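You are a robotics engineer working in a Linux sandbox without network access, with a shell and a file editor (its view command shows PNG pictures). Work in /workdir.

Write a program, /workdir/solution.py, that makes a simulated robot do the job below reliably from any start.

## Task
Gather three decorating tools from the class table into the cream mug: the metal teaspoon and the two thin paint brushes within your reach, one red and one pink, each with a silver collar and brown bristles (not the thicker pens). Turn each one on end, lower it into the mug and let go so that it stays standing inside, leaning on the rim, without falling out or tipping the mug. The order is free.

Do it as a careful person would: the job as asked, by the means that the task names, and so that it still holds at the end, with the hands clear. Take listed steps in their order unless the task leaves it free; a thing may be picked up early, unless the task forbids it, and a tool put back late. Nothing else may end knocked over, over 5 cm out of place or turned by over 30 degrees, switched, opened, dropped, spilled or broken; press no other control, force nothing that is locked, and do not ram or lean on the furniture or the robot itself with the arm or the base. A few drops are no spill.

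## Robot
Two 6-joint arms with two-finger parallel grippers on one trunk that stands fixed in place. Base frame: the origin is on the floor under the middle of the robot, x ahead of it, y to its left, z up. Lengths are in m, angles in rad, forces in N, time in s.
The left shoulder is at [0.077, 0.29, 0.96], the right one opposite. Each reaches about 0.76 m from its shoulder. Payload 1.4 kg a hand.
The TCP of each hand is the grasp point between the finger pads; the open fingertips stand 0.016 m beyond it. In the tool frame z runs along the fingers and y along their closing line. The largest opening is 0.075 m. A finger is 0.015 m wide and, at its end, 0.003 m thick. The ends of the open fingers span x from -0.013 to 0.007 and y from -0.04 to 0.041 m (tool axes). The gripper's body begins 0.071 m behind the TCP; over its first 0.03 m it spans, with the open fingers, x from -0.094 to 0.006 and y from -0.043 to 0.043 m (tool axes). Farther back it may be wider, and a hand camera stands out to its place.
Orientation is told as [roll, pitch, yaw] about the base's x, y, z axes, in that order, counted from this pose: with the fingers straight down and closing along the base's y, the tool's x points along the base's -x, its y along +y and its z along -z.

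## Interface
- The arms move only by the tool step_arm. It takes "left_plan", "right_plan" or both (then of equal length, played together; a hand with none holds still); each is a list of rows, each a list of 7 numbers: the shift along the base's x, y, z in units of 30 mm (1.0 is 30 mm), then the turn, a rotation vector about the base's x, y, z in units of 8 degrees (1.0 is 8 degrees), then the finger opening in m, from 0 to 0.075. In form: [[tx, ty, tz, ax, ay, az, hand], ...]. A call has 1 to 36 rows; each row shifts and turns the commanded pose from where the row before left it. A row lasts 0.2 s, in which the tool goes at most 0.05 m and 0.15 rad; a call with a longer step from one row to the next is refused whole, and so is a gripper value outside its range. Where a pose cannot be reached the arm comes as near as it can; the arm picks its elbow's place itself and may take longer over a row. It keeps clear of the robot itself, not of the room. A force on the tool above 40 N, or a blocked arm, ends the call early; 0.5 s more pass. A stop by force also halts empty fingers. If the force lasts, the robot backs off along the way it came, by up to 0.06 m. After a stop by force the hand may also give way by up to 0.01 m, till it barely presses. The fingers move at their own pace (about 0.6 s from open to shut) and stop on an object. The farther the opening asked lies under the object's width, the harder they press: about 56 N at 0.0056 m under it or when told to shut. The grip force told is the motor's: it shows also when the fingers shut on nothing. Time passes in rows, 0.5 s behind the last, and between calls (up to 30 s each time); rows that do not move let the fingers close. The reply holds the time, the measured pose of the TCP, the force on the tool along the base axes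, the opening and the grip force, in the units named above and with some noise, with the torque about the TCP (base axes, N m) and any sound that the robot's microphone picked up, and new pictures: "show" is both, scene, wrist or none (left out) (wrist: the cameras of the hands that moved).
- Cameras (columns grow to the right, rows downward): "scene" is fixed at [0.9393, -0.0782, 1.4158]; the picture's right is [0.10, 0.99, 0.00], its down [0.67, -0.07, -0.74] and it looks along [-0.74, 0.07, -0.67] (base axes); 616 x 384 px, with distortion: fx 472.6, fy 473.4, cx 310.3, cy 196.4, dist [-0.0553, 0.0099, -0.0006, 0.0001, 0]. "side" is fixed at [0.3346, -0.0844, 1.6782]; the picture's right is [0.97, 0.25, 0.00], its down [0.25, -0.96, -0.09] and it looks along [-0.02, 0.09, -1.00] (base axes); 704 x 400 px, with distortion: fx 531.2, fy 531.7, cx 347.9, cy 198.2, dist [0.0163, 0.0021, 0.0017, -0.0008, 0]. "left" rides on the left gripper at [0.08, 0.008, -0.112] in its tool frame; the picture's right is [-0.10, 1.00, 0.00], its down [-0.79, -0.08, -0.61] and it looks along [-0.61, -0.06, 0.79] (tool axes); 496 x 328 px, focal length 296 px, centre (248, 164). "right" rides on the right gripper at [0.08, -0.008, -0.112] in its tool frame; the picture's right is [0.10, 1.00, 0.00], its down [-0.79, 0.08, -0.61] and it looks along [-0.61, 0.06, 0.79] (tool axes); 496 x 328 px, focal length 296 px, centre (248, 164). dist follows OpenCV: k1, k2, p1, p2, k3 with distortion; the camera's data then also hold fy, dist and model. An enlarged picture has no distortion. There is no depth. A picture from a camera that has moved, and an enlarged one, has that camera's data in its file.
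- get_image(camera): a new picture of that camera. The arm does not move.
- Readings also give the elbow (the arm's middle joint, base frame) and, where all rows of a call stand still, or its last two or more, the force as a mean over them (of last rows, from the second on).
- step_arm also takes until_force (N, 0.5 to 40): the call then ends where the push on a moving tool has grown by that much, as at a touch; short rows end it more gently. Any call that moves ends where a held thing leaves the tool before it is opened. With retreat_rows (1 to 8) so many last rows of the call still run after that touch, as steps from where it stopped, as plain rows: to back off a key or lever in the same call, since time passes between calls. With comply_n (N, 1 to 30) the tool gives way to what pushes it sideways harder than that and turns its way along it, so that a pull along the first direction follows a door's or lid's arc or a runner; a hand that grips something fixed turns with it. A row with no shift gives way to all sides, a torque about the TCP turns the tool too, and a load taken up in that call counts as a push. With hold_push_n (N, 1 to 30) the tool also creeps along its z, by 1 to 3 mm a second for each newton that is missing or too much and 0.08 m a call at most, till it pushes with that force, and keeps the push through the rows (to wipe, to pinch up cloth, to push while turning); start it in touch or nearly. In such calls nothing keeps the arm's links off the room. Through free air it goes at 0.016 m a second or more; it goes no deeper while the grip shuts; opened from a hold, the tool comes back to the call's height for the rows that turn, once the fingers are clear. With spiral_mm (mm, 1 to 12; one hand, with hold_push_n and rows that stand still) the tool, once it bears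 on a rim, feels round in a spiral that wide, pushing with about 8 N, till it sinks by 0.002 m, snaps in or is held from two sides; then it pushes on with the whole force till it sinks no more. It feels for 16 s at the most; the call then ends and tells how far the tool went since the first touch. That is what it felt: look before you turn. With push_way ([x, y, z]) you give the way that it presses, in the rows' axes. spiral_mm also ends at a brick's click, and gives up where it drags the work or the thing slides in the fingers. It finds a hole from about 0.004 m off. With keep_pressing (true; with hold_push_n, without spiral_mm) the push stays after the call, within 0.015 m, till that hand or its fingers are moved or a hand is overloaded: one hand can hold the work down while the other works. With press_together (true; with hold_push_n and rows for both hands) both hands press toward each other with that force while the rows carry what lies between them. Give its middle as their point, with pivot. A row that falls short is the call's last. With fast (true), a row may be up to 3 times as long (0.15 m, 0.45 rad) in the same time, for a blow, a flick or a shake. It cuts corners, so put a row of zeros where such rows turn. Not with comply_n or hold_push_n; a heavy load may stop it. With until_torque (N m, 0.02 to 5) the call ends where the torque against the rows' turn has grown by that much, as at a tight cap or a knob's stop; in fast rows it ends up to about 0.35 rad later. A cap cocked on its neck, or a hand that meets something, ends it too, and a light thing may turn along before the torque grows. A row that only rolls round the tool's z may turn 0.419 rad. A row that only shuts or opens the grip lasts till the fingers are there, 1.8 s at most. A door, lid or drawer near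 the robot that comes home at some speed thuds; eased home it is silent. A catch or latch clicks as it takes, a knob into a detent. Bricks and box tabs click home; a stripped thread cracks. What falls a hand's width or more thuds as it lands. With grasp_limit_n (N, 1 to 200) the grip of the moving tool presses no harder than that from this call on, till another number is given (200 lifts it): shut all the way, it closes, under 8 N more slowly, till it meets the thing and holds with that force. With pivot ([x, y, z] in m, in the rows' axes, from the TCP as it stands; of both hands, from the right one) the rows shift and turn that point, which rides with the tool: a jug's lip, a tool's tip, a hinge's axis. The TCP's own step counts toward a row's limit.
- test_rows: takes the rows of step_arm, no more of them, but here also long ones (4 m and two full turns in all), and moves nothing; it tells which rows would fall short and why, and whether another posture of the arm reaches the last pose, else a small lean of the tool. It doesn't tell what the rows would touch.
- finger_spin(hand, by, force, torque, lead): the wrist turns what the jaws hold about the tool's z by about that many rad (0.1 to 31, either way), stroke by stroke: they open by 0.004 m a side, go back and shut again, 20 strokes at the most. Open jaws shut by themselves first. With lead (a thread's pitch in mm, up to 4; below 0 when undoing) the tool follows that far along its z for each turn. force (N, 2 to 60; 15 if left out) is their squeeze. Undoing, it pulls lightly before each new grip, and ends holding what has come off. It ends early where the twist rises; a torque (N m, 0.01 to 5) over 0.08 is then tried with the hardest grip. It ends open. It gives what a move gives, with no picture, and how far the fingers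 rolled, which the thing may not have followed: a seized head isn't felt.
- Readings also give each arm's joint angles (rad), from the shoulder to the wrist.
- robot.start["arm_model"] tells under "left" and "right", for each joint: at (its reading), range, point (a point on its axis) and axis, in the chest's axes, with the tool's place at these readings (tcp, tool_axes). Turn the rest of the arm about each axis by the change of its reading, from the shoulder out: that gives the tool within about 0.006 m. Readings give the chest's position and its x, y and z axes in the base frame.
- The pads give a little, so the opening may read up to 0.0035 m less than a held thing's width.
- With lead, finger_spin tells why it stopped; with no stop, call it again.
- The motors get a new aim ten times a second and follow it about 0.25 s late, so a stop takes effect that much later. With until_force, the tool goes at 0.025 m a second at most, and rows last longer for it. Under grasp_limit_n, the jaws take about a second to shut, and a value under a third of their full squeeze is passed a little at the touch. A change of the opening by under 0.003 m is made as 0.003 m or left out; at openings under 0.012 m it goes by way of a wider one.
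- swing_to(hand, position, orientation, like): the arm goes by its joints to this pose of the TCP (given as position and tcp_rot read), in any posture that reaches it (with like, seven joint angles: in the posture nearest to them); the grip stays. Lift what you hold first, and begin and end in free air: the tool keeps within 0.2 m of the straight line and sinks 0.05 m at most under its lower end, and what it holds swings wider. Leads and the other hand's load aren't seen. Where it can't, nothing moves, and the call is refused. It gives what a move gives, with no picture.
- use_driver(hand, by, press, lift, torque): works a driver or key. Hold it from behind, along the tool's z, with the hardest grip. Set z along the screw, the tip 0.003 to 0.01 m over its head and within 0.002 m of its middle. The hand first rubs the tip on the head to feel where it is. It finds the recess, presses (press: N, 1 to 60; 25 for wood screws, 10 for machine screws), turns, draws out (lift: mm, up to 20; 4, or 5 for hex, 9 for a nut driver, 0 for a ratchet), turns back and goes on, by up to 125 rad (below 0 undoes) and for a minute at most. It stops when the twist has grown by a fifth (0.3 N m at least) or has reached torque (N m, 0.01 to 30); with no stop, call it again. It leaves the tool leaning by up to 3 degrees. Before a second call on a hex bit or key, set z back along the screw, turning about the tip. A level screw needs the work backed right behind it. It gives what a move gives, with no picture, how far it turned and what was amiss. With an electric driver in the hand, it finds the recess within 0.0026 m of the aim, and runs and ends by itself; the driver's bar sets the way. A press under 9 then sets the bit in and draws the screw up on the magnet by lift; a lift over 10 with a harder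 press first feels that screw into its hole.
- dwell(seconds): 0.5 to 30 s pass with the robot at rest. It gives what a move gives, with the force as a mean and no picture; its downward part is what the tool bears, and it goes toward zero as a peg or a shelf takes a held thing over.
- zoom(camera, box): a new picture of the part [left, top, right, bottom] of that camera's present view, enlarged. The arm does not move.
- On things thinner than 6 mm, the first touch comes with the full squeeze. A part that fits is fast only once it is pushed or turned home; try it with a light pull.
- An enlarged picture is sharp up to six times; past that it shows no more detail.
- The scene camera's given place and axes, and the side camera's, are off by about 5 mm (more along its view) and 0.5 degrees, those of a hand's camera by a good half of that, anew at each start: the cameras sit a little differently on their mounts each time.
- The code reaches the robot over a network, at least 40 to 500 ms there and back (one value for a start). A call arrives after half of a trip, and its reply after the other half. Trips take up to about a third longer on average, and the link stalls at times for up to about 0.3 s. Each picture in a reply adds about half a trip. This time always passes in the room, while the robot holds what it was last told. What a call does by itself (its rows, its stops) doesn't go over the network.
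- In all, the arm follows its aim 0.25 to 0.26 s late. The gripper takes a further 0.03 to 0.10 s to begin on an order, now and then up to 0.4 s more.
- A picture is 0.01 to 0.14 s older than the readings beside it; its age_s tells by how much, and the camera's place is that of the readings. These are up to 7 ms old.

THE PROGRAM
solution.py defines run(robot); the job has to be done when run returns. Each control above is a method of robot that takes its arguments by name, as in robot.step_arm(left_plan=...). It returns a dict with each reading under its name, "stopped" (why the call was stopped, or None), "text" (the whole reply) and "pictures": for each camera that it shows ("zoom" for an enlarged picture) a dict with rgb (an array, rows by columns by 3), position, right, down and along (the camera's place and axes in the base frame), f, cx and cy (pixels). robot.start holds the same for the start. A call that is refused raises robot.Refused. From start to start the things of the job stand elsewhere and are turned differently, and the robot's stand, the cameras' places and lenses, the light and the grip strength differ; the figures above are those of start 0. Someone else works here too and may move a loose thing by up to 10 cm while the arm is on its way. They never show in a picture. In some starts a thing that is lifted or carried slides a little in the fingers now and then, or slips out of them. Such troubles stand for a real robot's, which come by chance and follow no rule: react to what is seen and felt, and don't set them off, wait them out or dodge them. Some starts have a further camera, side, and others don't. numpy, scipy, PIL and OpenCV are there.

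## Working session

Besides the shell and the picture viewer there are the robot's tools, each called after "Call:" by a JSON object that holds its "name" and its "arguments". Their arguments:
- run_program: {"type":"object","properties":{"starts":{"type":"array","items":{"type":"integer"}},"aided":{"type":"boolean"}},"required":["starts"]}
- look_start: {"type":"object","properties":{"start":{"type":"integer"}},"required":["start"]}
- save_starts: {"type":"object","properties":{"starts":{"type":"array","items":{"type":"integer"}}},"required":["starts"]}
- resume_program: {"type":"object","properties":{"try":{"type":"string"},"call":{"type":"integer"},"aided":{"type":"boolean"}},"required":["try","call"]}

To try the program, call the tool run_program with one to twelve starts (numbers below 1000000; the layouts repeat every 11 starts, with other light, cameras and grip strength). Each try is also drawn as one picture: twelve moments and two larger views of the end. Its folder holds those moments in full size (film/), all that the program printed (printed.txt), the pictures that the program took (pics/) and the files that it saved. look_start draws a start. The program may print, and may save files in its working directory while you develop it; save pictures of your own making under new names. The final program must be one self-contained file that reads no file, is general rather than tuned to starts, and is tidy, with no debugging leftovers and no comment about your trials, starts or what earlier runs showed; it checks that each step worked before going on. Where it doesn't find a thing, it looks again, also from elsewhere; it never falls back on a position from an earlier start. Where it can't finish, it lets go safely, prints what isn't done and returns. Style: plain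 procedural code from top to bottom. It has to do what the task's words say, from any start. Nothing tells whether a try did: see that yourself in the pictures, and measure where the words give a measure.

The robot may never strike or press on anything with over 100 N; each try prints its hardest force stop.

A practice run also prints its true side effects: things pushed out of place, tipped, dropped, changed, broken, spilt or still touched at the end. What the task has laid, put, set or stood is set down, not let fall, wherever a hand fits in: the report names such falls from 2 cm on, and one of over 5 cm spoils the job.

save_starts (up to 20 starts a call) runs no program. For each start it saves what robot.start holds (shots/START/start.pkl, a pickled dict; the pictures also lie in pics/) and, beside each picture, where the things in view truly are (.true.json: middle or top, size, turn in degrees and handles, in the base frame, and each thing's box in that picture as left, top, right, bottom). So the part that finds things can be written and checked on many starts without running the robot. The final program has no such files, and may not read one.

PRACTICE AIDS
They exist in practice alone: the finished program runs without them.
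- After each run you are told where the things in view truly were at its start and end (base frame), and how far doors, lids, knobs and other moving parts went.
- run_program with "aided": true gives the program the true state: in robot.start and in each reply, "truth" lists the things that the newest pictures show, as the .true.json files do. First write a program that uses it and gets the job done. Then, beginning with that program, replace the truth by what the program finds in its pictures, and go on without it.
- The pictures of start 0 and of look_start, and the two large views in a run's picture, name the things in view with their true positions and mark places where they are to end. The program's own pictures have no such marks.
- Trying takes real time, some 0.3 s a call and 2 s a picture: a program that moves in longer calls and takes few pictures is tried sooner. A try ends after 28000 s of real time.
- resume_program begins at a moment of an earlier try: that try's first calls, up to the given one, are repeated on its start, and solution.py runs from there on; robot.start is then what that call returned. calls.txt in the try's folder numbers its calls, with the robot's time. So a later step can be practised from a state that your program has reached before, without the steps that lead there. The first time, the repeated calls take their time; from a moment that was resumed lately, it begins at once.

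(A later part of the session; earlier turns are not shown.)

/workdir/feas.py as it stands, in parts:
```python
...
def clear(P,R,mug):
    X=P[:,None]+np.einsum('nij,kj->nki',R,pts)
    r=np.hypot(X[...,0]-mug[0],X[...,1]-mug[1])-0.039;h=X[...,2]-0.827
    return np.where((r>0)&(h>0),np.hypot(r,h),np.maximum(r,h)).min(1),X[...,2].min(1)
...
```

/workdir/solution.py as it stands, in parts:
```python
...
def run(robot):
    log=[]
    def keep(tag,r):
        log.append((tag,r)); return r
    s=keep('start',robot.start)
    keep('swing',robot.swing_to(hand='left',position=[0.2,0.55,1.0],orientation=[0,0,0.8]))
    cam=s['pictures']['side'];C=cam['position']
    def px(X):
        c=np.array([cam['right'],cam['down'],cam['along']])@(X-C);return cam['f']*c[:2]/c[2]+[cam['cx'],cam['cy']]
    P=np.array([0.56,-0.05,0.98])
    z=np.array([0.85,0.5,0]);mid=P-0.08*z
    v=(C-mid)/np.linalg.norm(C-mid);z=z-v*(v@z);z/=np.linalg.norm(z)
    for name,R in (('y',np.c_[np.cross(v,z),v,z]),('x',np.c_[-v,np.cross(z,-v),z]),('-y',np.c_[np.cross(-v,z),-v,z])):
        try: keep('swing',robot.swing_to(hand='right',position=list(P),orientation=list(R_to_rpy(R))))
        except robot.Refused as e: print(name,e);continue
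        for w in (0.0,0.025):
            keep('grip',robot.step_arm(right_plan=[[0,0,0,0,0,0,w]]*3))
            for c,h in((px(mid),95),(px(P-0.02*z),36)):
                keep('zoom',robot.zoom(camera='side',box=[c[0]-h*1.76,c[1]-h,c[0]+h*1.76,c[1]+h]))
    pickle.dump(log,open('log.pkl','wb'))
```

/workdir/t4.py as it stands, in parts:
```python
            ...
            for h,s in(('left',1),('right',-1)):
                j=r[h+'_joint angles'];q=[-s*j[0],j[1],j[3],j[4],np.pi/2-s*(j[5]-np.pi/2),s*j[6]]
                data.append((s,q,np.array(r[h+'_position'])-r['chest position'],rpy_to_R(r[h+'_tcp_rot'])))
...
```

```bash
cd /workdir; mkdir -p src; cat > src/a_core.py <<'E'
"""Stand the teaspoon and the two thin paint brushes in the cream mug."""
import cv2
import numpy as np
from scipy.optimize import least_squares
from scipy.spatial.transform import Rotation

TABLE = 0.73
UP = np.array([0.0, 0.0, 1.0])
SIDE = {"left": 1, "right": -1}


# ---------------------------------------------------------------- geometry

def turn(vector):
    return Rotation.from_rotvec(vector).as_matrix()


def heading(angle):
    return np.stack([np.cos(angle), np.sin(angle), 0.0 * angle], -1)


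def norm(vector):
    return np.linalg.norm(vector, axis=-1)


def grid(*values):
    """All combinations of the given values, one flat array for each."""
    return [a.ravel() for a in np.meshgrid(*values, indexing="ij")]


def hand_axes(yaw, tilt, roll):
    """Tool axes that look along yaw, with the fingers tilted forward and rolled sideways."""
    angles = np.stack(np.broadcast_arrays(-tilt, roll, yaw), -1)
    return Rotation.from_euler("yxz", angles).as_matrix() @ np.diag([-1.0, 1.0, -1.0])


# -------------------------------------------------------------- kinematics
# Both arms are described by the same six angles: swing, shoulder, elbow, wrist pitch,
# wrist yaw and roll. All functions take batches.

UPPER_ARM, FOREARM, FOREARM_BEND, WRIST_LINK, SHOULDER_OUT = 0.264, 0.2522, 0.2408, 0.0739, 0.02
WRIST_TO_TCP = np.array([0.044, 0.0, 0.1665])
JOINT_LOW = np.radians([-100, -60, 24, -76, 14, -111])
JOINT_HIGH = np.radians([100, 105, 150, 76, 166, 111])


def shoulder(hand):
    return np.array([0.06, 0.3 * SIDE[hand], 0.96])


def tool_pose(hand, q):
    swing, lift, elbow, pitch, yaw, roll = np.moveaxis(q, -1, 0)[..., None]
    out, across = heading(swing[..., 0]), heading(swing[..., 0] + np.pi / 2)
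    upper, fore, link = (np.sin(a) * out + np.cos(a) * UP
                         for a in (lift, lift + elbow - FOREARM_BEND, lift + elbow + pitch))
    wrist = shoulder(hand) + SHOULDER_OUT * out + UPPER_ARM * upper + FOREARM * fore + WRIST_LINK * link
    z = np.sin(yaw) * link + np.cos(yaw) * across
    y = np.sin(yaw) * across - np.cos(yaw) * link
    x = np.cross(y, z)
    axes = np.stack([np.cos(roll) * x - np.sin(roll) * y, np.sin(roll) * x + np.cos(roll) * y, z], -1)
    return wrist + axes @ WRIST_TO_TCP, axes


def joints_for(hand, position, axes):
    """Joint angles that give a tool pose; beyond reach, those of the stretched arm."""
    wrist = position - axes @ WRIST_TO_TCP - shoulder(hand)
    swing = np.arctan2(wrist[..., 1], wrist[..., 0])
    out = np.einsum("...i,...ij->...j", heading(swing), axes)
    across = np.einsum("...i,...ij->...j", heading(swing + np.pi / 2), axes)
    link = np.arctan2(out[..., 2], axes[..., 2, 2]) % (2 * np.pi)
    reach = norm(wrist[..., :2]) - SHOULDER_OUT - WRIST_LINK * np.sin(link)
    rise = wrist[..., 2] - WRIST_LINK * np.cos(link)
    cosine = (reach ** 2 + rise ** 2 - UPPER_ARM ** 2 - FOREARM ** 2) / (2 * UPPER_ARM * FOREARM)
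    bend = np.arccos(np.clip(cosine, -1, 1))
    lift = np.arctan2(reach, rise) - np.arctan2(FOREARM * np.sin(bend), UPPER_ARM + FOREARM * np.cos(bend))
    elbow = bend + FOREARM_BEND
    yaw = np.arccos(np.clip(across[..., 2], -1, 1))
    return np.stack([swing, lift, elbow, link - lift - elbow, yaw, np.arctan2(-across[..., 0], across[..., 1])], -1)


def joint_room(q):
    """Distance of the tightest joint from the range that is used; negative outside it."""
    return np.minimum(q - JOINT_LOW, JOINT_HIGH - q).min(-1)


# ----------------------------------------------------------------- cameras
# A view is a picture with its camera's calibrated place ("at") and axes.

def project(view, points):
    local = (np.asarray(points) - view["at"]) @ view["axes"]
    depth = np.maximum(local[..., 2], 1e-3)
    return np.stack([view["f"] * local[..., 0] / depth + view["cx"],
                     view["f"] * local[..., 1] / depth + view["cy"]], -1)


def on_plane(view, pixels, height):
    """Where the rays through the pixels meet a level plane."""
    pixels = np.asarray(pixels, float)
    local = np.stack([(pixels[..., 0] - view["cx"]) / view["f"], (pixels[..., 1] - view["cy"]) / view["f"],
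                      np.ones(pixels.shape[:-1])], -1)
    rays = local @ view["axes"].T
    return view["at"] + rays * ((height - view["at"][2]) / np.minimum(rays[..., 2], -0.02))[..., None]


def sample(view, image, points):
    """Values of an image of the view at a two-dimensional array of points, and which of them it shows."""
    pixels = (project(view, points) - 0.5).astype(np.float32)
    shown = cv2.remap(view["clear"], pixels, None, cv2.INTER_NEAREST) > 0
    return cv2.remap(image, pixels, None, cv2.INTER_LINEAR, borderMode=cv2.BORDER_REPLICATE), shown


def plane_points(centre, half, step, height):
    """A square grid on a level plane: x grows with the column, y with the row."""
    offsets = step * np.arange(-round(half / step), round(half / step) + 1)
    x, y = np.meshgrid(centre[0] + offsets, centre[1] + offsets)
    return np.stack([x, y, np.full_like(x, height)], -1)


def top_view(views, points):
    """The views' colours laid onto a grid of points, and where any of them shows it."""
    colours, seen = np.zeros(points.shape, np.uint8), np.zeros(points.shape[:2], bool)
    for view in views:
        rgb, shown = sample(view, view["rgb"], points)
        colours[shown], seen = rgb[shown], seen | shown
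    return colours, seen


def blur(image, sigma, mask=None):
    image = image.astype(np.float32)
    if mask is None:
        return cv2.GaussianBlur(image, (0, 0), sigma)
    weight = (mask if image.ndim == 2 else np.dstack([mask] * image.shape[2])).astype(np.float32)
    return blur(image * weight, sigma) / (blur(weight, sigma) + 1e-6)


def disc(radius):
    return cv2.getStructuringElement(cv2.MORPH_ELLIPSE, (2 * radius + 1, 2 * radius + 1))


# ---------------------------------------------------------- the hand's shape
# In the tool frame. The fingers are wedges: straight on the camera's side, sloping on the other.

FINGER_EDGE = np.array([[0.006, 0.016], [0.006, 0.0], [0.006, -0.015], [0.006, -0.03], [0.006, -0.045],
                        [-0.006, 0.016], [-0.014, 0.008], [-0.022, 0.0], [-0.032, -0.01], [-0.042, -0.02],
                        [-0.054, -0.03], [-0.072, -0.043], [-0.097, -0.051]])
CARRIAGE = np.stack(grid([-0.097, -0.065, -0.03, 0.006], [-0.046, -0.023, 0.0, 0.023, 0.046], [-0.056, -0.085]), -1)
CAMERA_MOUNT = np.array([[0.03, 0.0, -0.118], [0.055, 0.0, -0.118], [0.075, 0.0, -0.118], [0.088, 0.0, -0.138]]
                        + [[x, y, z] for x, z in ((0.088, -0.107), (0.104, -0.123)) for y in (-0.02, 0.0, 0.02)])
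WIDE_OPEN = 0.075


def finger_points(opening, sign):
    x, z = FINGER_EDGE.T
    back = np.interp(z, [-0.043, -0.009, 0.016], [0.027, 0.007, 0.003])
    return np.concatenate([np.stack([x, sign * (opening / 2 + depth), z], -1) for depth in (0 * back, back)])


def hand_points(opening):
    return np.concatenate([finger_points(opening, 1), finger_points(opening, -1), CARRIAGE, CAMERA_MOUNT])


def placed(position, axes, points):
    """Points of the tool frame in the base frame, for a batch of poses."""
    return position[..., None, :] + points @ np.swapaxes(axes, -1, -2)


# ------------------------------------------------------------- calibration
# The motors' angles and the cameras' mounts are all a little off. One error vector holds
# the scene camera's turn and shift and, for each arm, six joint offsets and its camera's
# turn and shift. Each hand picture of the table is matched with the scene camera's and refines it.

SCENE_ERROR = slice(0, 6)
JOINT_ERROR = {"left": slice(6, 12), "right": slice(18, 24)}
MOUNT_ERROR = {"left": slice(12, 18), "right": slice(24, 30)}
ERROR_SPREAD = np.array([0.008] * 3 + [0.006] * 3 + 2 * ([0.012, 0.02, 0.02, 0.05, 0.04, 0.04] + [0.005] * 3 + [0.004] * 3))
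JOINT_PLAY = np.radians([0.15, 0.2, 0.2, 0.35, 0.35, 0.3])
FINGERTIPS = np.array([[0.0055, -0.0387, 0.0155], [0.0055, 0.0387, 0.0155]])


def read_joints(reply, hand):
    swing, lift, _, elbow, pitch, yaw, roll = reply[hand + "_joint angles"]
    side = SIDE[hand]
    return np.array([-side * swing, lift, elbow, pitch, np.pi / 2 - side * (yaw - np.pi / 2), side * roll])


def picture_axes(picture):
    return Rotation.from_matrix(np.stack([picture["right"], picture["down"], picture["along"]], -1)).as_matrix()


def make_rig(robot):
    """Everything that is known about the robot and the table."""
    rig = {"robot": robot, "reply": robot.start, "error": np.zeros(30), "doubt": np.diag(ERROR_SPREAD ** 2),
           "mount": {}, "opening": {}, "survey": [], "overviews": []}
    for hand in SIDE:
        picture = robot.start["pictures"][hand]
        position, axes = tool_pose(hand, read_joints(robot.start, hand))
        rig["mount"][hand] = ((picture["position"] - position) @ axes, axes.T @ picture_axes(picture))
        rig["opening"][hand] = float(np.clip(robot.start[hand + "_opening"], 0, WIDE_OPEN))
    return rig


def true_joints(rig, hand):
    return read_joints(rig["reply"], hand) + rig["error"][JOINT_ERROR[hand]]


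def calibrated(rig, view, error=None):
    """The view with its camera placed by the given, or else the present, calibration."""
    error = rig["error"] if error is None else error
    hand = view["camera"]
    if hand == "scene":
        slip = error[SCENE_ERROR]
        return dict(view, at=view["position"] + slip[3:], axes=turn(slip[:3]) @ view["given_axes"])
    slip = error[MOUNT_ERROR[hand]]
    position, axes = tool_pose(hand, view["joints"] + error[JOINT_ERROR[hand]])
    offset, mount_axes = rig["mount"][hand]
    return dict(view, at=position + axes @ (offset + slip[3:]), axes=axes @ turn(slip[:3]) @ mount_axes,
                tool=(position, axes))


def make_view(rig, camera, picture):
    """A calibrated view, with a mask of the pixels that a hand camera's own fingers leave clear."""
    view = dict(picture, camera=camera, given_axes=picture_axes(picture), clear=np.ones(picture["rgb"].shape[:2], np.uint8))
    if camera != "scene":
        view["joints"] = read_joints(rig["reply"], camera)
    view = calibrated(rig, view)
    if camera != "scene":
        opening = rig["reply"][camera + "_opening"]
        for part in (finger_points(opening, 1), finger_points(opening, -1), CARRIAGE * [1, 1.6, 1]):
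            outline = cv2.convexHull(project(view, placed(*view["tool"], part)).astype(np.int32))
            cv2.fillConvexPoly(view["clear"], outline, 0)
        view["clear"] = cv2.erode(view["clear"], disc(3))
    return view


def hand_view(rig, hand):
    step(rig, hand, [[0.0] * 6 + [rig["opening"][hand]]], show="wrist")
    return make_view(rig, hand, rig["reply"]["pictures"][hand])


def zoomed_view(rig, camera, box):
    picture = rig["robot"].zoom(camera=camera, box=[float(side) for side in box])["pictures"]["zoom"]
    return make_view(rig, camera, picture)


def refine(rig, misfit):
    """Fold a measurement into the calibration, unless it disagrees with what is known."""
    root = np.linalg.cholesky(rig["doubt"])
    fit = least_squares(lambda v: np.r_[v, misfit(rig["error"] + root @ v)], np.zeros(30), method="lm")
    if norm(fit.x) > 7:
        return False
    rig["error"] = rig["error"] + root @ fit.x
    rig["doubt"] = root @ np.linalg.inv(fit.jac.T @ fit.jac) @ root.T
    return True


def texture(views, points):
    """Fine pattern of the table, free of the cameras' brightness, and where it is seen."""
    colours, seen = top_view(views, points)
    light = np.log(colours.mean(2) + 10)
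    return np.tanh((blur(light, 1, seen) - blur(light, 5, seen)) / 0.05) * seen, seen


def table_matches(rig, view, step_size, reach):
    """Pairs of table points, as the hand camera and as the scene camera place the same patch."""
    middle = on_plane(view, [view["cx"], view["cy"] / 2], TABLE)
    points = plane_points(middle, 0.22 + reach * step_size, step_size, TABLE)
    own, seen = texture([view], points)
    known, _ = texture([calibrated(rig, tile) for tile in rig["survey"]], points)
    patch = 13
    seen &= norm(points - view["at"]) < 4 * (view["at"][2] - TABLE)
    seen = cv2.erode(seen.astype(np.uint8), np.ones((2 * patch + 5, 2 * patch + 5)))
    places = np.arange(patch + reach, len(points) - patch - reach, 8)
    pairs = []
    for row, col in zip(*grid(places, places)):
        if not seen[row, col]:
            continue
        piece = own[row - patch:row + patch + 1, col - patch:col + patch + 1]
        area = known[row - patch - reach:row + patch + reach + 1, col - patch - reach:col + patch + reach + 1]
        fit = cv2.matchTemplate(area, piece, cv2.TM_CCOEFF_NORMED)
        _, best, _, (x, y) = cv2.minMaxLoc(fit)
        if best < 0.55 or not (1 < x < 2 * reach - 1 and 1 < y < 2 * reach - 1):
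            continue
        near = fit[y - 2:y + 3, x - 2:x + 3]
        if best - max(near[::4].max(), near[:, ::4].max()) < 0.03:
            continue
        fine = [(a - b) / (2 * (a + b - 2 * best) - 1e-9) for a, b in (near[2, 1:4:2], near[1:4:2, 2])]
        pairs.append([points[row, col], points[row, col] + step_size * np.r_[np.add([x, y], fine) - reach, 0]])
    return np.reshape(pairs, (-1, 2, 3))


def register(rig, view, coarse=False):
    """Refine the calibration with a hand view of the table. Gives the corrected view, or None."""
    joints = JOINT_ERROR[view["camera"]]
    rig["doubt"][joints, joints] += np.diag(JOINT_PLAY ** 2)
    before = rig["error"], rig["doubt"]
    scene = calibrated(rig, rig["survey"][0])
    for step_size, reach in ([(0.002, 32)] if coarse else []) + [(0.001, 14), (0.001, 5)]:
        view, scene = calibrated(rig, view), calibrated(rig, scene)
        pairs = table_matches(rig, view, step_size, reach)
        rig["error"], rig["doubt"] = before
        if len(pairs) < 12:
            return None
        _, agree = cv2.findHomography(pairs[:, 0, :2] / step_size, pairs[:, 1, :2] / step_size, cv2.RANSAC, 1.2)
        pairs = pairs[agree.ravel() > 0]
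        if len(pairs) < 12:
            return None
        own, known = project(view, pairs[:, 0]), project(scene, pairs[:, 1])
        noise = 0.5 * step_size * np.sqrt(len(pairs) / 12)

        def misfit(error):
            apart = on_plane(calibrated(rig, view, error), own, TABLE) - on_plane(calibrated(rig, scene, error), known, TABLE)
            return apart[:, :2].ravel() / noise

        if not refine(rig, misfit):
            return None
    return calibrated(rig, view)


def register_fingertips(rig, views):
    """Find the open fingertips in several views of one hand camera and refine its mount."""
    brightest = np.max([blur(view["rgb"].max(2), 0.6) for view in views], 0)
    view, found = calibrated(rig, views[-1]), []
    for col, row in project(view, placed(*view["tool"], FINGERTIPS)).astype(int):
        window = cv2.resize(brightest[row - 24:row + 32, col - 24:col + 24], None, fx=4, fy=4, interpolation=cv2.INTER_CUBIC)
        dark = window < (np.percentile(window, 3) + np.percentile(window, 70)) / 2
        _, labels = cv2.connectedComponents(cv2.morphologyEx(dark.astype(np.uint8), cv2.MORPH_OPEN, disc(4)))
        rows, cols = np.nonzero(labels == np.bincount(labels[-1], labels[-1] > 0).argmax())
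        found.append([col - 24 + (cols[rows < rows.min() + 5].mean() + 0.5) / 4, row - 24 + rows.min() / 4])

    def misfit(error):
        moved = calibrated(rig, view, error)
        return (project(moved, placed(*moved["tool"], FINGERTIPS)) - found).ravel() / 0.6

    return refine(rig, misfit)


# ------------------------------------------------------------------ motion

def step(rig, hand, rows, **options):
    """Play rows on one arm; gives the reason for a stop, or None."""
    rows = np.array(rows, float).tolist()
    for first in range(0, len(rows), 36):
        rig["reply"] = rig["robot"].step_arm(**{hand + "_plan": rows[first:first + 36]}, **options)
        if rig["reply"]["stopped"]:
            return rig["reply"]["stopped"]
    return None


def follow(rig, hand, waypoints, pace=0.03, **options):
    """Move through true joint positions, by at most pace metres a row."""
    path = [true_joints(rig, hand)]
    for goal in waypoints:
        fine = np.linspace(path[-1], goal, 25)
        positions, axes = tool_pose(hand, fine)
        spins = Rotation.from_matrix(axes[1:] @ np.swapaxes(axes[:-1], 1, 2)).magnitude()
        count = 24 * max(norm(np.diff(positions, axis=0)).max() / pace, spins.max() / min(5 * pace, 0.14))
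        path += list(np.linspace(path[-1], goal, int(count) + 2)[1:])
    positions, axes = tool_pose(hand, np.array(path) - rig["error"][JOINT_ERROR[hand]])
    turns = Rotation.from_matrix(axes[1:] @ np.swapaxes(axes[:-1], 1, 2)).as_rotvec()
    rows = np.c_[np.diff(positions, axis=0) / 0.03, turns / np.radians(8), np.full(len(turns), rig["opening"][hand])]
    return step(rig, hand, rows, **options)


def set_opening(rig, hand, opening, **options):
    rig["opening"][hand] = opening
    return step(rig, hand, [[0.0] * 6 + [opening]] * 2, **options)
E
cat > build.py <<'E'
import sys,glob
src=''.join(open(f).read().rstrip('\n')+'\n\n\n' for f in sorted(glob.glob('src/*.py'))).rstrip('\n')+'\n'
for f in sys.argv[1:]: src+='\n\n'+open(f).read()
if len(sys.argv)>1: src+='\n\n'+open('dev/record.py').read()
open('solution.py','w').write(src)
compile(src,'solution.py','exec')
print(len(src.splitlines()),'lines')
E
mkdir -p dev; cat > dev/record.py <<'E'
import pickle as _pickle, traceback as _tb, time as _time
_inner_run = run
LOG = []
class _Rec:
    def __init__(s, robot):
        s._r = robot; s.start = robot.start; s.Refused = robot.Refused
        LOG.append(('start', {}, robot.start))
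    def __getattr__(s, name):
        f = getattr(s._r, name)
        def call(**kw):
            r = f(**kw); LOG.append((name, kw, r))
            if r.get('stopped'): print('   [call %d %s stopped: %s]' % (len(LOG) - 1, name, r['stopped']))
            return r
        return call
def run(robot):
    t = _time.process_time()
    try: _inner_run(_Rec(robot))
    finally:
        print('cpu', round(_time.process_time() - t, 1))
        _pickle.dump(LOG, open('log.pkl', 'wb'))
E
cat > dev/survey.py <<'E'
PARK = np.radians([72, 12, 98, 62, 90, 0])
def park(rig, hand):
    goal = PARK * [SIDE[hand], 1, 1, 1, 1, 1]
    q = true_joints(rig, hand)
    return follow(rig, hand, [np.r_[q[0], goal[1:]], goal], 0.045)

def survey(rig):
    full = rig["robot"].start["pictures"]["scene"]
    h, w = full["rgb"].shape[:2]
    rig["survey"] = []
    for x, y in zip(*grid([0, 0.31, 0.62], [0, 0.31, 0.62])):
        rig["survey"].append(zoomed_view(rig, "scene", [x * w, y * h, (x + 0.38) * w, (y + 0.38) * h]))

def viewpoint(rig, hand, spot, roll):
    yaw, tilt, dist = grid(np.radians(np.arange(0, 360, 10)), np.radians([-25, -15, -5, 5, 15, 25]), [0.28, 0.33, 0.38])
    axes = hand_axes(yaw, tilt, 0)
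    position = spot - axes @ rig["mount"][hand][0] - dist[:, None] * (axes @ [-0.38, 0, 0.925])
    q = joints_for(hand, position, axes)
    pts = placed(position, axes, hand_points(WIDE_OPEN))
    cost = np.abs(q[:, 5] - roll) + 2 * tilt + 2 * dist + 100 * (joint_room(q) < 0) + 100 * (pts[..., 2].min(1) < 0.88) + 100 * (pts[..., 0].min(1) < 0.2)
    return q[cost.argmin()] if cost.min() < 50 else None

def run(robot):
    np.set_printoptions(precision=1, suppress=True, linewidth=200)
    rig = make_rig(robot)
    for hand in SIDE: park(rig, hand)
    survey(rig)
    T = {}
    for t in robot.start['truth']:
        if t['name'] in ('paint brush', 'teaspoon', 'mug'): T[{0.136: 'red', 0.156: 'pink', 0.14: 'spoon', 0.116: 'mug'}[t['size'][0]]] = np.r_[t['centre'][:2], TABLE]
    for hand, spot in (('left', (T.get('red', T['mug']) + T.get('pink', T['mug'])) / 2), ('right', T.get('spoon', T['mug']))):
        views = []
        for roll in np.array([-1.5, 0, 1.5]):
            q = viewpoint(rig, hand, spot, roll)
            if q is None: print('no view'); continue
            follow(rig, hand, [q], 0.045)
            v = hand_view(rig, hand); views.append(v)
            t = _time.process_time()
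            ok = register(rig, v, True) is not None
            print(hand, ok, round(_time.process_time() - t, 2), 'miss', np.degrees(true_joints(rig, hand) - q), np.degrees(rig['error'][JOINT_ERROR[hand]]), rig['error'][MOUNT_ERROR[hand]] * 1000, rig['error'][:6] * 1000)
        print(register_fingertips(rig, views), rig['error'][MOUNT_ERROR[hand]] * 1000)
        park(rig, hand)
    for k, c in T.items():
        u, v = project(calibrated(rig, dict(robot.start['pictures']['scene'], camera='scene', given_axes=picture_axes(robot.start['pictures']['scene']))), c + [0, 0, 0.05 * (k == 'mug')])
        u = np.clip(u, 77, 616 - 77); v = np.clip(v, 48, 384 - 48)
        zoomed_view(rig, 'scene', [u - 77, v - 48, u + 77, v + 48])
    _pickle.dump((rig['error'], rig['doubt']), open('cal.pkl', 'wb'))
E
python3 build.py dev/survey.py; python3 -c "
import solution as S,numpy as np
print(S.tool_pose('left',S.PARK), S.tool_pose('left',S.PARK*[0,1,1,1,1,1])[0])"
```

```text
437 lines
(array([0.15749408, 0.60005592, 0.94679557]), array([[-3.06009662e-01, -9.51056516e-01,  4.30068534e-02],
       [-9.41800900e-01,  3.09016994e-01,  1.32361485e-01],
       [-1.39173101e-01,  6.06364310e-17, -9.90268069e-01]])) [0.37549747 0.3        0.94679557]
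```

```bash
cd /workdir && ls && cat build.py && cat src/a_core.py
```

```text
ba.py
build.py
dev
feas.py
fit.py
geo.py
kin.py
lay.py
mont.py
pics
runs
shots
solution.py
src
start0
summ.py
t1.py
t2.py
t3.py
t4.py
tips.py
v
import sys,glob
src=''.join(open(f).read().rstrip('\n')+'\n\n\n' for f in sorted(glob.glob('src/*.py'))).rstrip('\n')+'\n'
for f in sys.argv[1:]: src+='\n\n'+open(f).read()
if len(sys.argv)>1: src+='\n\n'+open('dev/record.py').read()
open('solution.py','w').write(src)
compile(src,'solution.py','exec')
print(len(src.splitlines()),'lines')
"""Stand the teaspoon and the two thin paint brushes in the cream mug."""
import cv2
import numpy as np
from scipy.optimize import least_squares
from scipy.spatial.transform import Rotation

TABLE = 0.73
UP = np.array([0.0, 0.0, 1.0])
SIDE = {"left": 1, "right": -1}


# ---------------------------------------------------------------- geometry

def turn(vector):
    return Rotation.from_rotvec(vector).as_matrix()


def heading(angle):
    return np.stack([np.cos(angle), np.sin(angle), 0.0 * angle], -1)


def norm(vector):
    return np.linalg.norm(vector, axis=-1)


def grid(*values):
    """All combinations of the given values, one flat array for each."""
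    return [a.ravel() for a in np.meshgrid(*values, indexing="ij")]


def hand_axes(yaw, tilt, roll):
    """Tool axes that look along yaw, with the fingers tilted forward and rolled sideways."""
    angles = np.stack(np.broadcast_arrays(-tilt, roll, yaw), -1)
    return Rotation.from_euler("yxz", angles).as_matrix() @ np.diag([-1.0, 1.0, -1.0])


# -------------------------------------------------------------- kinematics
# Both arms are described by the same six angles: swing, shoulder, elbow, wrist pitch,
# wrist yaw and roll. All functions take batches.

UPPER_ARM, FOREARM, FOREARM_BEND, WRIST_LINK, SHOULDER_OUT = 0.264, 0.2522, 0.2408, 0.0739, 0.02
WRIST_TO_TCP = np.array([0.044, 0.0, 0.1665])
JOINT_LOW = np.radians([-100, -60, 24, -76, 14, -111])
JOINT_HIGH = np.radians([100, 105, 150, 76, 166, 111])


def shoulder(hand):
    return np.array([0.06, 0.3 * SIDE[hand], 0.96])


def tool_pose(hand, q):
    swing, lift, elbow, pitch, yaw, roll = np.moveaxis(q, -1, 0)[..., None]
    out, across = heading(swing[..., 0]), heading(swing[..., 0] + np.pi / 2)
    upper, fore, link = (np.sin(a) * out + np.cos(a) * UP
                         for a in (lift, lift + elbow - FOREARM_BEND, lift + elbow + pitch))
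    wrist = shoulder(hand) + SHOULDER_OUT * out + UPPER_ARM * upper + FOREARM * fore + WRIST_LINK * link
    z = np.sin(yaw) * link + np.cos(yaw) * across
    y = np.sin(yaw) * across - np.cos(yaw) * link
    x = np.cross(y, z)
    axes = np.stack([np.cos(roll) * x - np.sin(roll) * y, np.sin(roll) * x + np.cos(roll) * y, z], -1)
    return wrist + axes @ WRIST_TO_TCP, axes


def joints_for(hand, position, axes):
    """Joint angles that give a tool pose; beyond reach, those of the stretched arm."""
    wrist = position - axes @ WRIST_TO_TCP - shoulder(hand)
    swing = np.arctan2(wrist[..., 1], wrist[..., 0])
    out = np.einsum("...i,...ij->...j", heading(swing), axes)
    across = np.einsum("...i,...ij->...j", heading(swing + np.pi / 2), axes)
    link = np.arctan2(out[..., 2], axes[..., 2, 2]) % (2 * np.pi)
    reach = norm(wrist[..., :2]) - SHOULDER_OUT - WRIST_LINK * np.sin(link)
    rise = wrist[..., 2] - WRIST_LINK * np.cos(link)
    cosine = (reach ** 2 + rise ** 2 - UPPER_ARM ** 2 - FOREARM ** 2) / (2 * UPPER_ARM * FOREARM)
    bend = np.arccos(np.clip(cosine, -1, 1))
    lift = np.arctan2(reach, rise) - np.arctan2(FOREARM * np.sin(bend), UPPER_ARM + FOREARM * np.cos(bend))
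    elbow = bend + FOREARM_BEND
    yaw = np.arccos(np.clip(across[..., 2], -1, 1))
    return np.stack([swing, lift, elbow, link - lift - elbow, yaw, np.arctan2(-across[..., 0], across[..., 1])], -1)


def joint_room(q):
    """Distance of the tightest joint from the range that is used; negative outside it."""
    return np.minimum(q - JOINT_LOW, JOINT_HIGH - q).min(-1)


# ----------------------------------------------------------------- cameras
# A view is a picture with its camera's calibrated place ("at") and axes.

def project(view, points):
    local = (np.asarray(points) - view["at"]) @ view["axes"]
    depth = np.maximum(local[..., 2], 1e-3)
    return np.stack([view["f"] * local[..., 0] / depth + view["cx"],
                     view["f"] * local[..., 1] / depth + view["cy"]], -1)


def on_plane(view, pixels, height):
    """Where the rays through the pixels meet a level plane."""
    pixels = np.asarray(pixels, float)
    local = np.stack([(pixels[..., 0] - view["cx"]) / view["f"], (pixels[..., 1] - view["cy"]) / view["f"],
                      np.ones(pixels.shape[:-1])], -1)
    rays = local @ view["axes"].T
    return view["at"] + rays * ((height - view["at"][2]) / np.minimum(rays[..., 2], -0.02))[..., None]


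def sample(view, image, points):
    """Values of an image of the view at a two-dimensional array of points, and which of them it shows."""
    pixels = (project(view, points) - 0.5).astype(np.float32)
    shown = cv2.remap(view["clear"], pixels, None, cv2.INTER_NEAREST) > 0
    return cv2.remap(image, pixels, None, cv2.INTER_LINEAR, borderMode=cv2.BORDER_REPLICATE), shown


def plane_points(centre, half, step, height):
    """A square grid on a level plane: x grows with the column, y with the row."""
    offsets = step * np.arange(-round(half / step), round(half / step) + 1)
    x, y = np.meshgrid(centre[0] + offsets, centre[1] + offsets)
    return np.stack([x, y, np.full_like(x, height)], -1)


def top_view(views, points):
    """The views' colours laid onto a grid of points, and where any of them shows it."""
    colours, seen = np.zeros(points.shape, np.uint8), np.zeros(points.shape[:2], bool)
    for view in views:
        rgb, shown = sample(view, view["rgb"], points)
        colours[shown], seen = rgb[shown], seen | shown
    return colours, seen


def blur(image, sigma, mask=None):
    image = image.astype(np.float32)
    if mask is None:
        return cv2.GaussianBlur(image, (0, 0), sigma)
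    weight = (mask if image.ndim == 2 else np.dstack([mask] * image.shape[2])).astype(np.float32)
    return blur(image * weight, sigma) / (blur(weight, sigma) + 1e-6)


def disc(radius):
    return cv2.getStructuringElement(cv2.MORPH_ELLIPSE, (2 * radius + 1, 2 * radius + 1))


# ---------------------------------------------------------- the hand's shape
# In the tool frame. The fingers are wedges: straight on the camera's side, sloping on the other.

FINGER_EDGE = np.array([[0.006, 0.016], [0.006, 0.0], [0.006, -0.015], [0.006, -0.03], [0.006, -0.045],
                        [-0.006, 0.016], [-0.014, 0.008], [-0.022, 0.0], [-0.032, -0.01], [-0.042, -0.02],
                        [-0.054, -0.03], [-0.072, -0.043], [-0.097, -0.051]])
CARRIAGE = np.stack(grid([-0.097, -0.065, -0.03, 0.006], [-0.046, -0.023, 0.0, 0.023, 0.046], [-0.056, -0.085]), -1)
CAMERA_MOUNT = np.array([[0.03, 0.0, -0.118], [0.055, 0.0, -0.118], [0.075, 0.0, -0.118], [0.088, 0.0, -0.138]]
                        + [[x, y, z] for x, z in ((0.088, -0.107), (0.104, -0.123)) for y in (-0.02, 0.0, 0.02)])
WIDE_OPEN = 0.075


def finger_points(opening, sign):
    x, z = FINGER_EDGE.T
    back = np.interp(z, [-0.043, -0.009, 0.016], [0.027, 0.007, 0.003])
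    return np.concatenate([np.stack([x, sign * (opening / 2 + depth), z], -1) for depth in (0 * back, back)])


def hand_points(opening):
    return np.concatenate([finger_points(opening, 1), finger_points(opening, -1), CARRIAGE, CAMERA_MOUNT])


def placed(position, axes, points):
    """Points of the tool frame in the base frame, for a batch of poses."""
    return position[..., None, :] + points @ np.swapaxes(axes, -1, -2)


# ------------------------------------------------------------- calibration
# The motors' angles and the cameras' mounts are all a little off. One error vector holds
# the scene camera's turn and shift and, for each arm, six joint offsets and its camera's
# turn and shift. Each hand picture of the table is matched with the scene camera's and refines it.

SCENE_ERROR = slice(0, 6)
JOINT_ERROR = {"left": slice(6, 12), "right": slice(18, 24)}
MOUNT_ERROR = {"left": slice(12, 18), "right": slice(24, 30)}
ERROR_SPREAD = np.array([0.008] * 3 + [0.006] * 3 + 2 * ([0.012, 0.02, 0.02, 0.05, 0.04, 0.04] + [0.005] * 3 + [0.004] * 3))
JOINT_PLAY = np.radians([0.15, 0.2, 0.2, 0.35, 0.35, 0.3])
FINGERTIPS = np.array([[0.0055, -0.0387, 0.0155], [0.0055, 0.0387, 0.0155]])


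def read_joints(reply, hand):
    swing, lift, _, elbow, pitch, yaw, roll = reply[hand + "_joint angles"]
    side = SIDE[hand]
    return np.array([-side * swing, lift, elbow, pitch, np.pi / 2 - side * (yaw - np.pi / 2), side * roll])


def picture_axes(picture):
    return Rotation.from_matrix(np.stack([picture["right"], picture["down"], picture["along"]], -1)).as_matrix()


def make_rig(robot):
    """Everything that is known about the robot and the table."""
    rig = {"robot": robot, "reply": robot.start, "error": np.zeros(30), "doubt": np.diag(ERROR_SPREAD ** 2),
           "mount": {}, "opening": {}, "survey": [], "overviews": []}
    for hand in SIDE:
        picture = robot.start["pictures"][hand]
        position, axes = tool_pose(hand, read_joints(robot.start, hand))
        rig["mount"][hand] = ((picture["position"] - position) @ axes, axes.T @ picture_axes(picture))
        rig["opening"][hand] = float(np.clip(robot.start[hand + "_opening"], 0, WIDE_OPEN))
    return rig


def true_joints(rig, hand):
    return read_joints(rig["reply"], hand) + rig["error"][JOINT_ERROR[hand]]


def calibrated(rig, view, error=None):
    """The view with its camera placed by the given, or else the present, calibration."""
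    error = rig["error"] if error is None else error
    hand = view["camera"]
    if hand == "scene":
        slip = error[SCENE_ERROR]
        return dict(view, at=view["position"] + slip[3:], axes=turn(slip[:3]) @ view["given_axes"])
    slip = error[MOUNT_ERROR[hand]]
    position, axes = tool_pose(hand, view["joints"] + error[JOINT_ERROR[hand]])
    offset, mount_axes = rig["mount"][hand]
    return dict(view, at=position + axes @ (offset + slip[3:]), axes=axes @ turn(slip[:3]) @ mount_axes,
                tool=(position, axes))


def make_view(rig, camera, picture):
    """A calibrated view, with a mask of the pixels that a hand camera's own fingers leave clear."""
    view = dict(picture, camera=camera, given_axes=picture_axes(picture), clear=np.ones(picture["rgb"].shape[:2], np.uint8))
    if camera != "scene":
        view["joints"] = read_joints(rig["reply"], camera)
    view = calibrated(rig, view)
    if camera != "scene":
        opening = rig["reply"][camera + "_opening"]
        for part in (finger_points(opening, 1), finger_points(opening, -1), CARRIAGE * [1, 1.6, 1]):
            outline = cv2.convexHull(project(view, placed(*view["tool"], part)).astype(np.int32))
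            cv2.fillConvexPoly(view["clear"], outline, 0)
        view["clear"] = cv2.erode(view["clear"], disc(3))
    return view


def hand_view(rig, hand):
    step(rig, hand, [[0.0] * 6 + [rig["opening"][hand]]], show="wrist")
    return make_view(rig, hand, rig["reply"]["pictures"][hand])


def zoomed_view(rig, camera, box):
    picture = rig["robot"].zoom(camera=camera, box=[float(side) for side in box])["pictures"]["zoom"]
    return make_view(rig, camera, picture)


def refine(rig, misfit):
    """Fold a measurement into the calibration, unless it disagrees with what is known."""
    root = np.linalg.cholesky(rig["doubt"])
    fit = least_squares(lambda v: np.r_[v, misfit(rig["error"] + root @ v)], np.zeros(30), method="lm")
    if norm(fit.x) > 7:
        return False
    rig["error"] = rig["error"] + root @ fit.x
    rig["doubt"] = root @ np.linalg.inv(fit.jac.T @ fit.jac) @ root.T
    return True


def texture(views, points):
    """Fine pattern of the table, free of the cameras' brightness, and where it is seen."""
    colours, seen = top_view(views, points)
    light = np.log(colours.mean(2) + 10)
    return np.tanh((blur(light, 1, seen) - blur(light, 5, seen)) / 0.05) * seen, seen


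def table_matches(rig, view, step_size, reach):
    """Pairs of table points, as the hand camera and as the scene camera place the same patch."""
    middle = on_plane(view, [view["cx"], view["cy"] / 2], TABLE)
    points = plane_points(middle, 0.22 + reach * step_size, step_size, TABLE)
    own, seen = texture([view], points)
    known, _ = texture([calibrated(rig, tile) for tile in rig["survey"]], points)
    patch = 13
    seen &= norm(points - view["at"]) < 4 * (view["at"][2] - TABLE)
    seen = cv2.erode(seen.astype(np.uint8), np.ones((2 * patch + 5, 2 * patch + 5)))
    places = np.arange(patch + reach, len(points) - patch - reach, 8)
    pairs = []
    for row, col in zip(*grid(places, places)):
        if not seen[row, col]:
            continue
        piece = own[row - patch:row + patch + 1, col - patch:col + patch + 1]
        area = known[row - patch - reach:row + patch + reach + 1, col - patch - reach:col + patch + reach + 1]
        fit = cv2.matchTemplate(area, piece, cv2.TM_CCOEFF_NORMED)
        _, best, _, (x, y) = cv2.minMaxLoc(fit)
        if best < 0.55 or not (1 < x < 2 * reach - 1 and 1 < y < 2 * reach - 1):
            continue
        near = fit[y - 2:y + 3, x - 2:x + 3]
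        if best - max(near[::4].max(), near[:, ::4].max()) < 0.03:
            continue
        fine = [(a - b) / (2 * (a + b - 2 * best) - 1e-9) for a, b in (near[2, 1:4:2], near[1:4:2, 2])]
        pairs.append([points[row, col], points[row, col] + step_size * np.r_[np.add([x, y], fine) - reach, 0]])
    return np.reshape(pairs, (-1, 2, 3))


def register(rig, view, coarse=False):
    """Refine the calibration with a hand view of the table. Gives the corrected view, or None."""
    joints = JOINT_ERROR[view["camera"]]
    rig["doubt"][joints, joints] += np.diag(JOINT_PLAY ** 2)
    before = rig["error"], rig["doubt"]
    scene = calibrated(rig, rig["survey"][0])
    for step_size, reach in ([(0.002, 32)] if coarse else []) + [(0.001, 14), (0.001, 5)]:
        view, scene = calibrated(rig, view), calibrated(rig, scene)
        pairs = table_matches(rig, view, step_size, reach)
        rig["error"], rig["doubt"] = before
        if len(pairs) < 12:
            return None
        _, agree = cv2.findHomography(pairs[:, 0, :2] / step_size, pairs[:, 1, :2] / step_size, cv2.RANSAC, 1.2)
        pairs = pairs[agree.ravel() > 0]
        if len(pairs) < 12:
            return None
        own, known = project(view, pairs[:, 0]), project(scene, pairs[:, 1])
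        noise = 0.5 * step_size * np.sqrt(len(pairs) / 12)

        def misfit(error):
            apart = on_plane(calibrated(rig, view, error), own, TABLE) - on_plane(calibrated(rig, scene, error), known, TABLE)
            return apart[:, :2].ravel() / noise

        if not refine(rig, misfit):
            return None
    return calibrated(rig, view)


def register_fingertips(rig, views):
    """Find the open fingertips in several views of one hand camera and refine its mount."""
    brightest = np.max([blur(view["rgb"].max(2), 0.6) for view in views], 0)
    view, found = calibrated(rig, views[-1]), []
    for col, row in project(view, placed(*view["tool"], FINGERTIPS)).astype(int):
        window = cv2.resize(brightest[row - 24:row + 32, col - 24:col + 24], None, fx=4, fy=4, interpolation=cv2.INTER_CUBIC)
        dark = window < (np.percentile(window, 3) + np.percentile(window, 70)) / 2
        _, labels = cv2.connectedComponents(cv2.morphologyEx(dark.astype(np.uint8), cv2.MORPH_OPEN, disc(4)))
        rows, cols = np.nonzero(labels == np.bincount(labels[-1], labels[-1] > 0).argmax())
        found.append([col - 24 + (cols[rows < rows.min() + 5].mean() + 0.5) / 4, row - 24 + rows.min() / 4])

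    def misfit(error):
        moved = calibrated(rig, view, error)
        return (project(moved, placed(*moved["tool"], FINGERTIPS)) - found).ravel() / 0.6

    return refine(rig, misfit)


# ------------------------------------------------------------------ motion

def step(rig, hand, rows, **options):
    """Play rows on one arm; gives the reason for a stop, or None."""
    rows = np.array(rows, float).tolist()
    for first in range(0, len(rows), 36):
        rig["reply"] = rig["robot"].step_arm(**{hand + "_plan": rows[first:first + 36]}, **options)
        if rig["reply"]["stopped"]:
            return rig["reply"]["stopped"]
    return None


def follow(rig, hand, waypoints, pace=0.03, **options):
    """Move through true joint positions, by at most pace metres a row."""
    path = [true_joints(rig, hand)]
    for goal in waypoints:
        fine = np.linspace(path[-1], goal, 25)
        positions, axes = tool_pose(hand, fine)
        spins = Rotation.from_matrix(axes[1:] @ np.swapaxes(axes[:-1], 1, 2)).magnitude()
        count = 24 * max(norm(np.diff(positions, axis=0)).max() / pace, spins.max() / min(5 * pace, 0.14))
        path += list(np.linspace(path[-1], goal, int(count) + 2)[1:])
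    positions, axes = tool_pose(hand, np.array(path) - rig["error"][JOINT_ERROR[hand]])
    turns = Rotation.from_matrix(axes[1:] @ np.swapaxes(axes[:-1], 1, 2)).as_rotvec()
    rows = np.c_[np.diff(positions, axis=0) / 0.03, turns / np.radians(8), np.full(len(turns), rig["opening"][hand])]
    return step(rig, hand, rows, **options)


def set_opening(rig, hand, opening, **options):
    rig["opening"][hand] = opening
    return step(rig, hand, [[0.0] * 6 + [opening]] * 2, **options)
```

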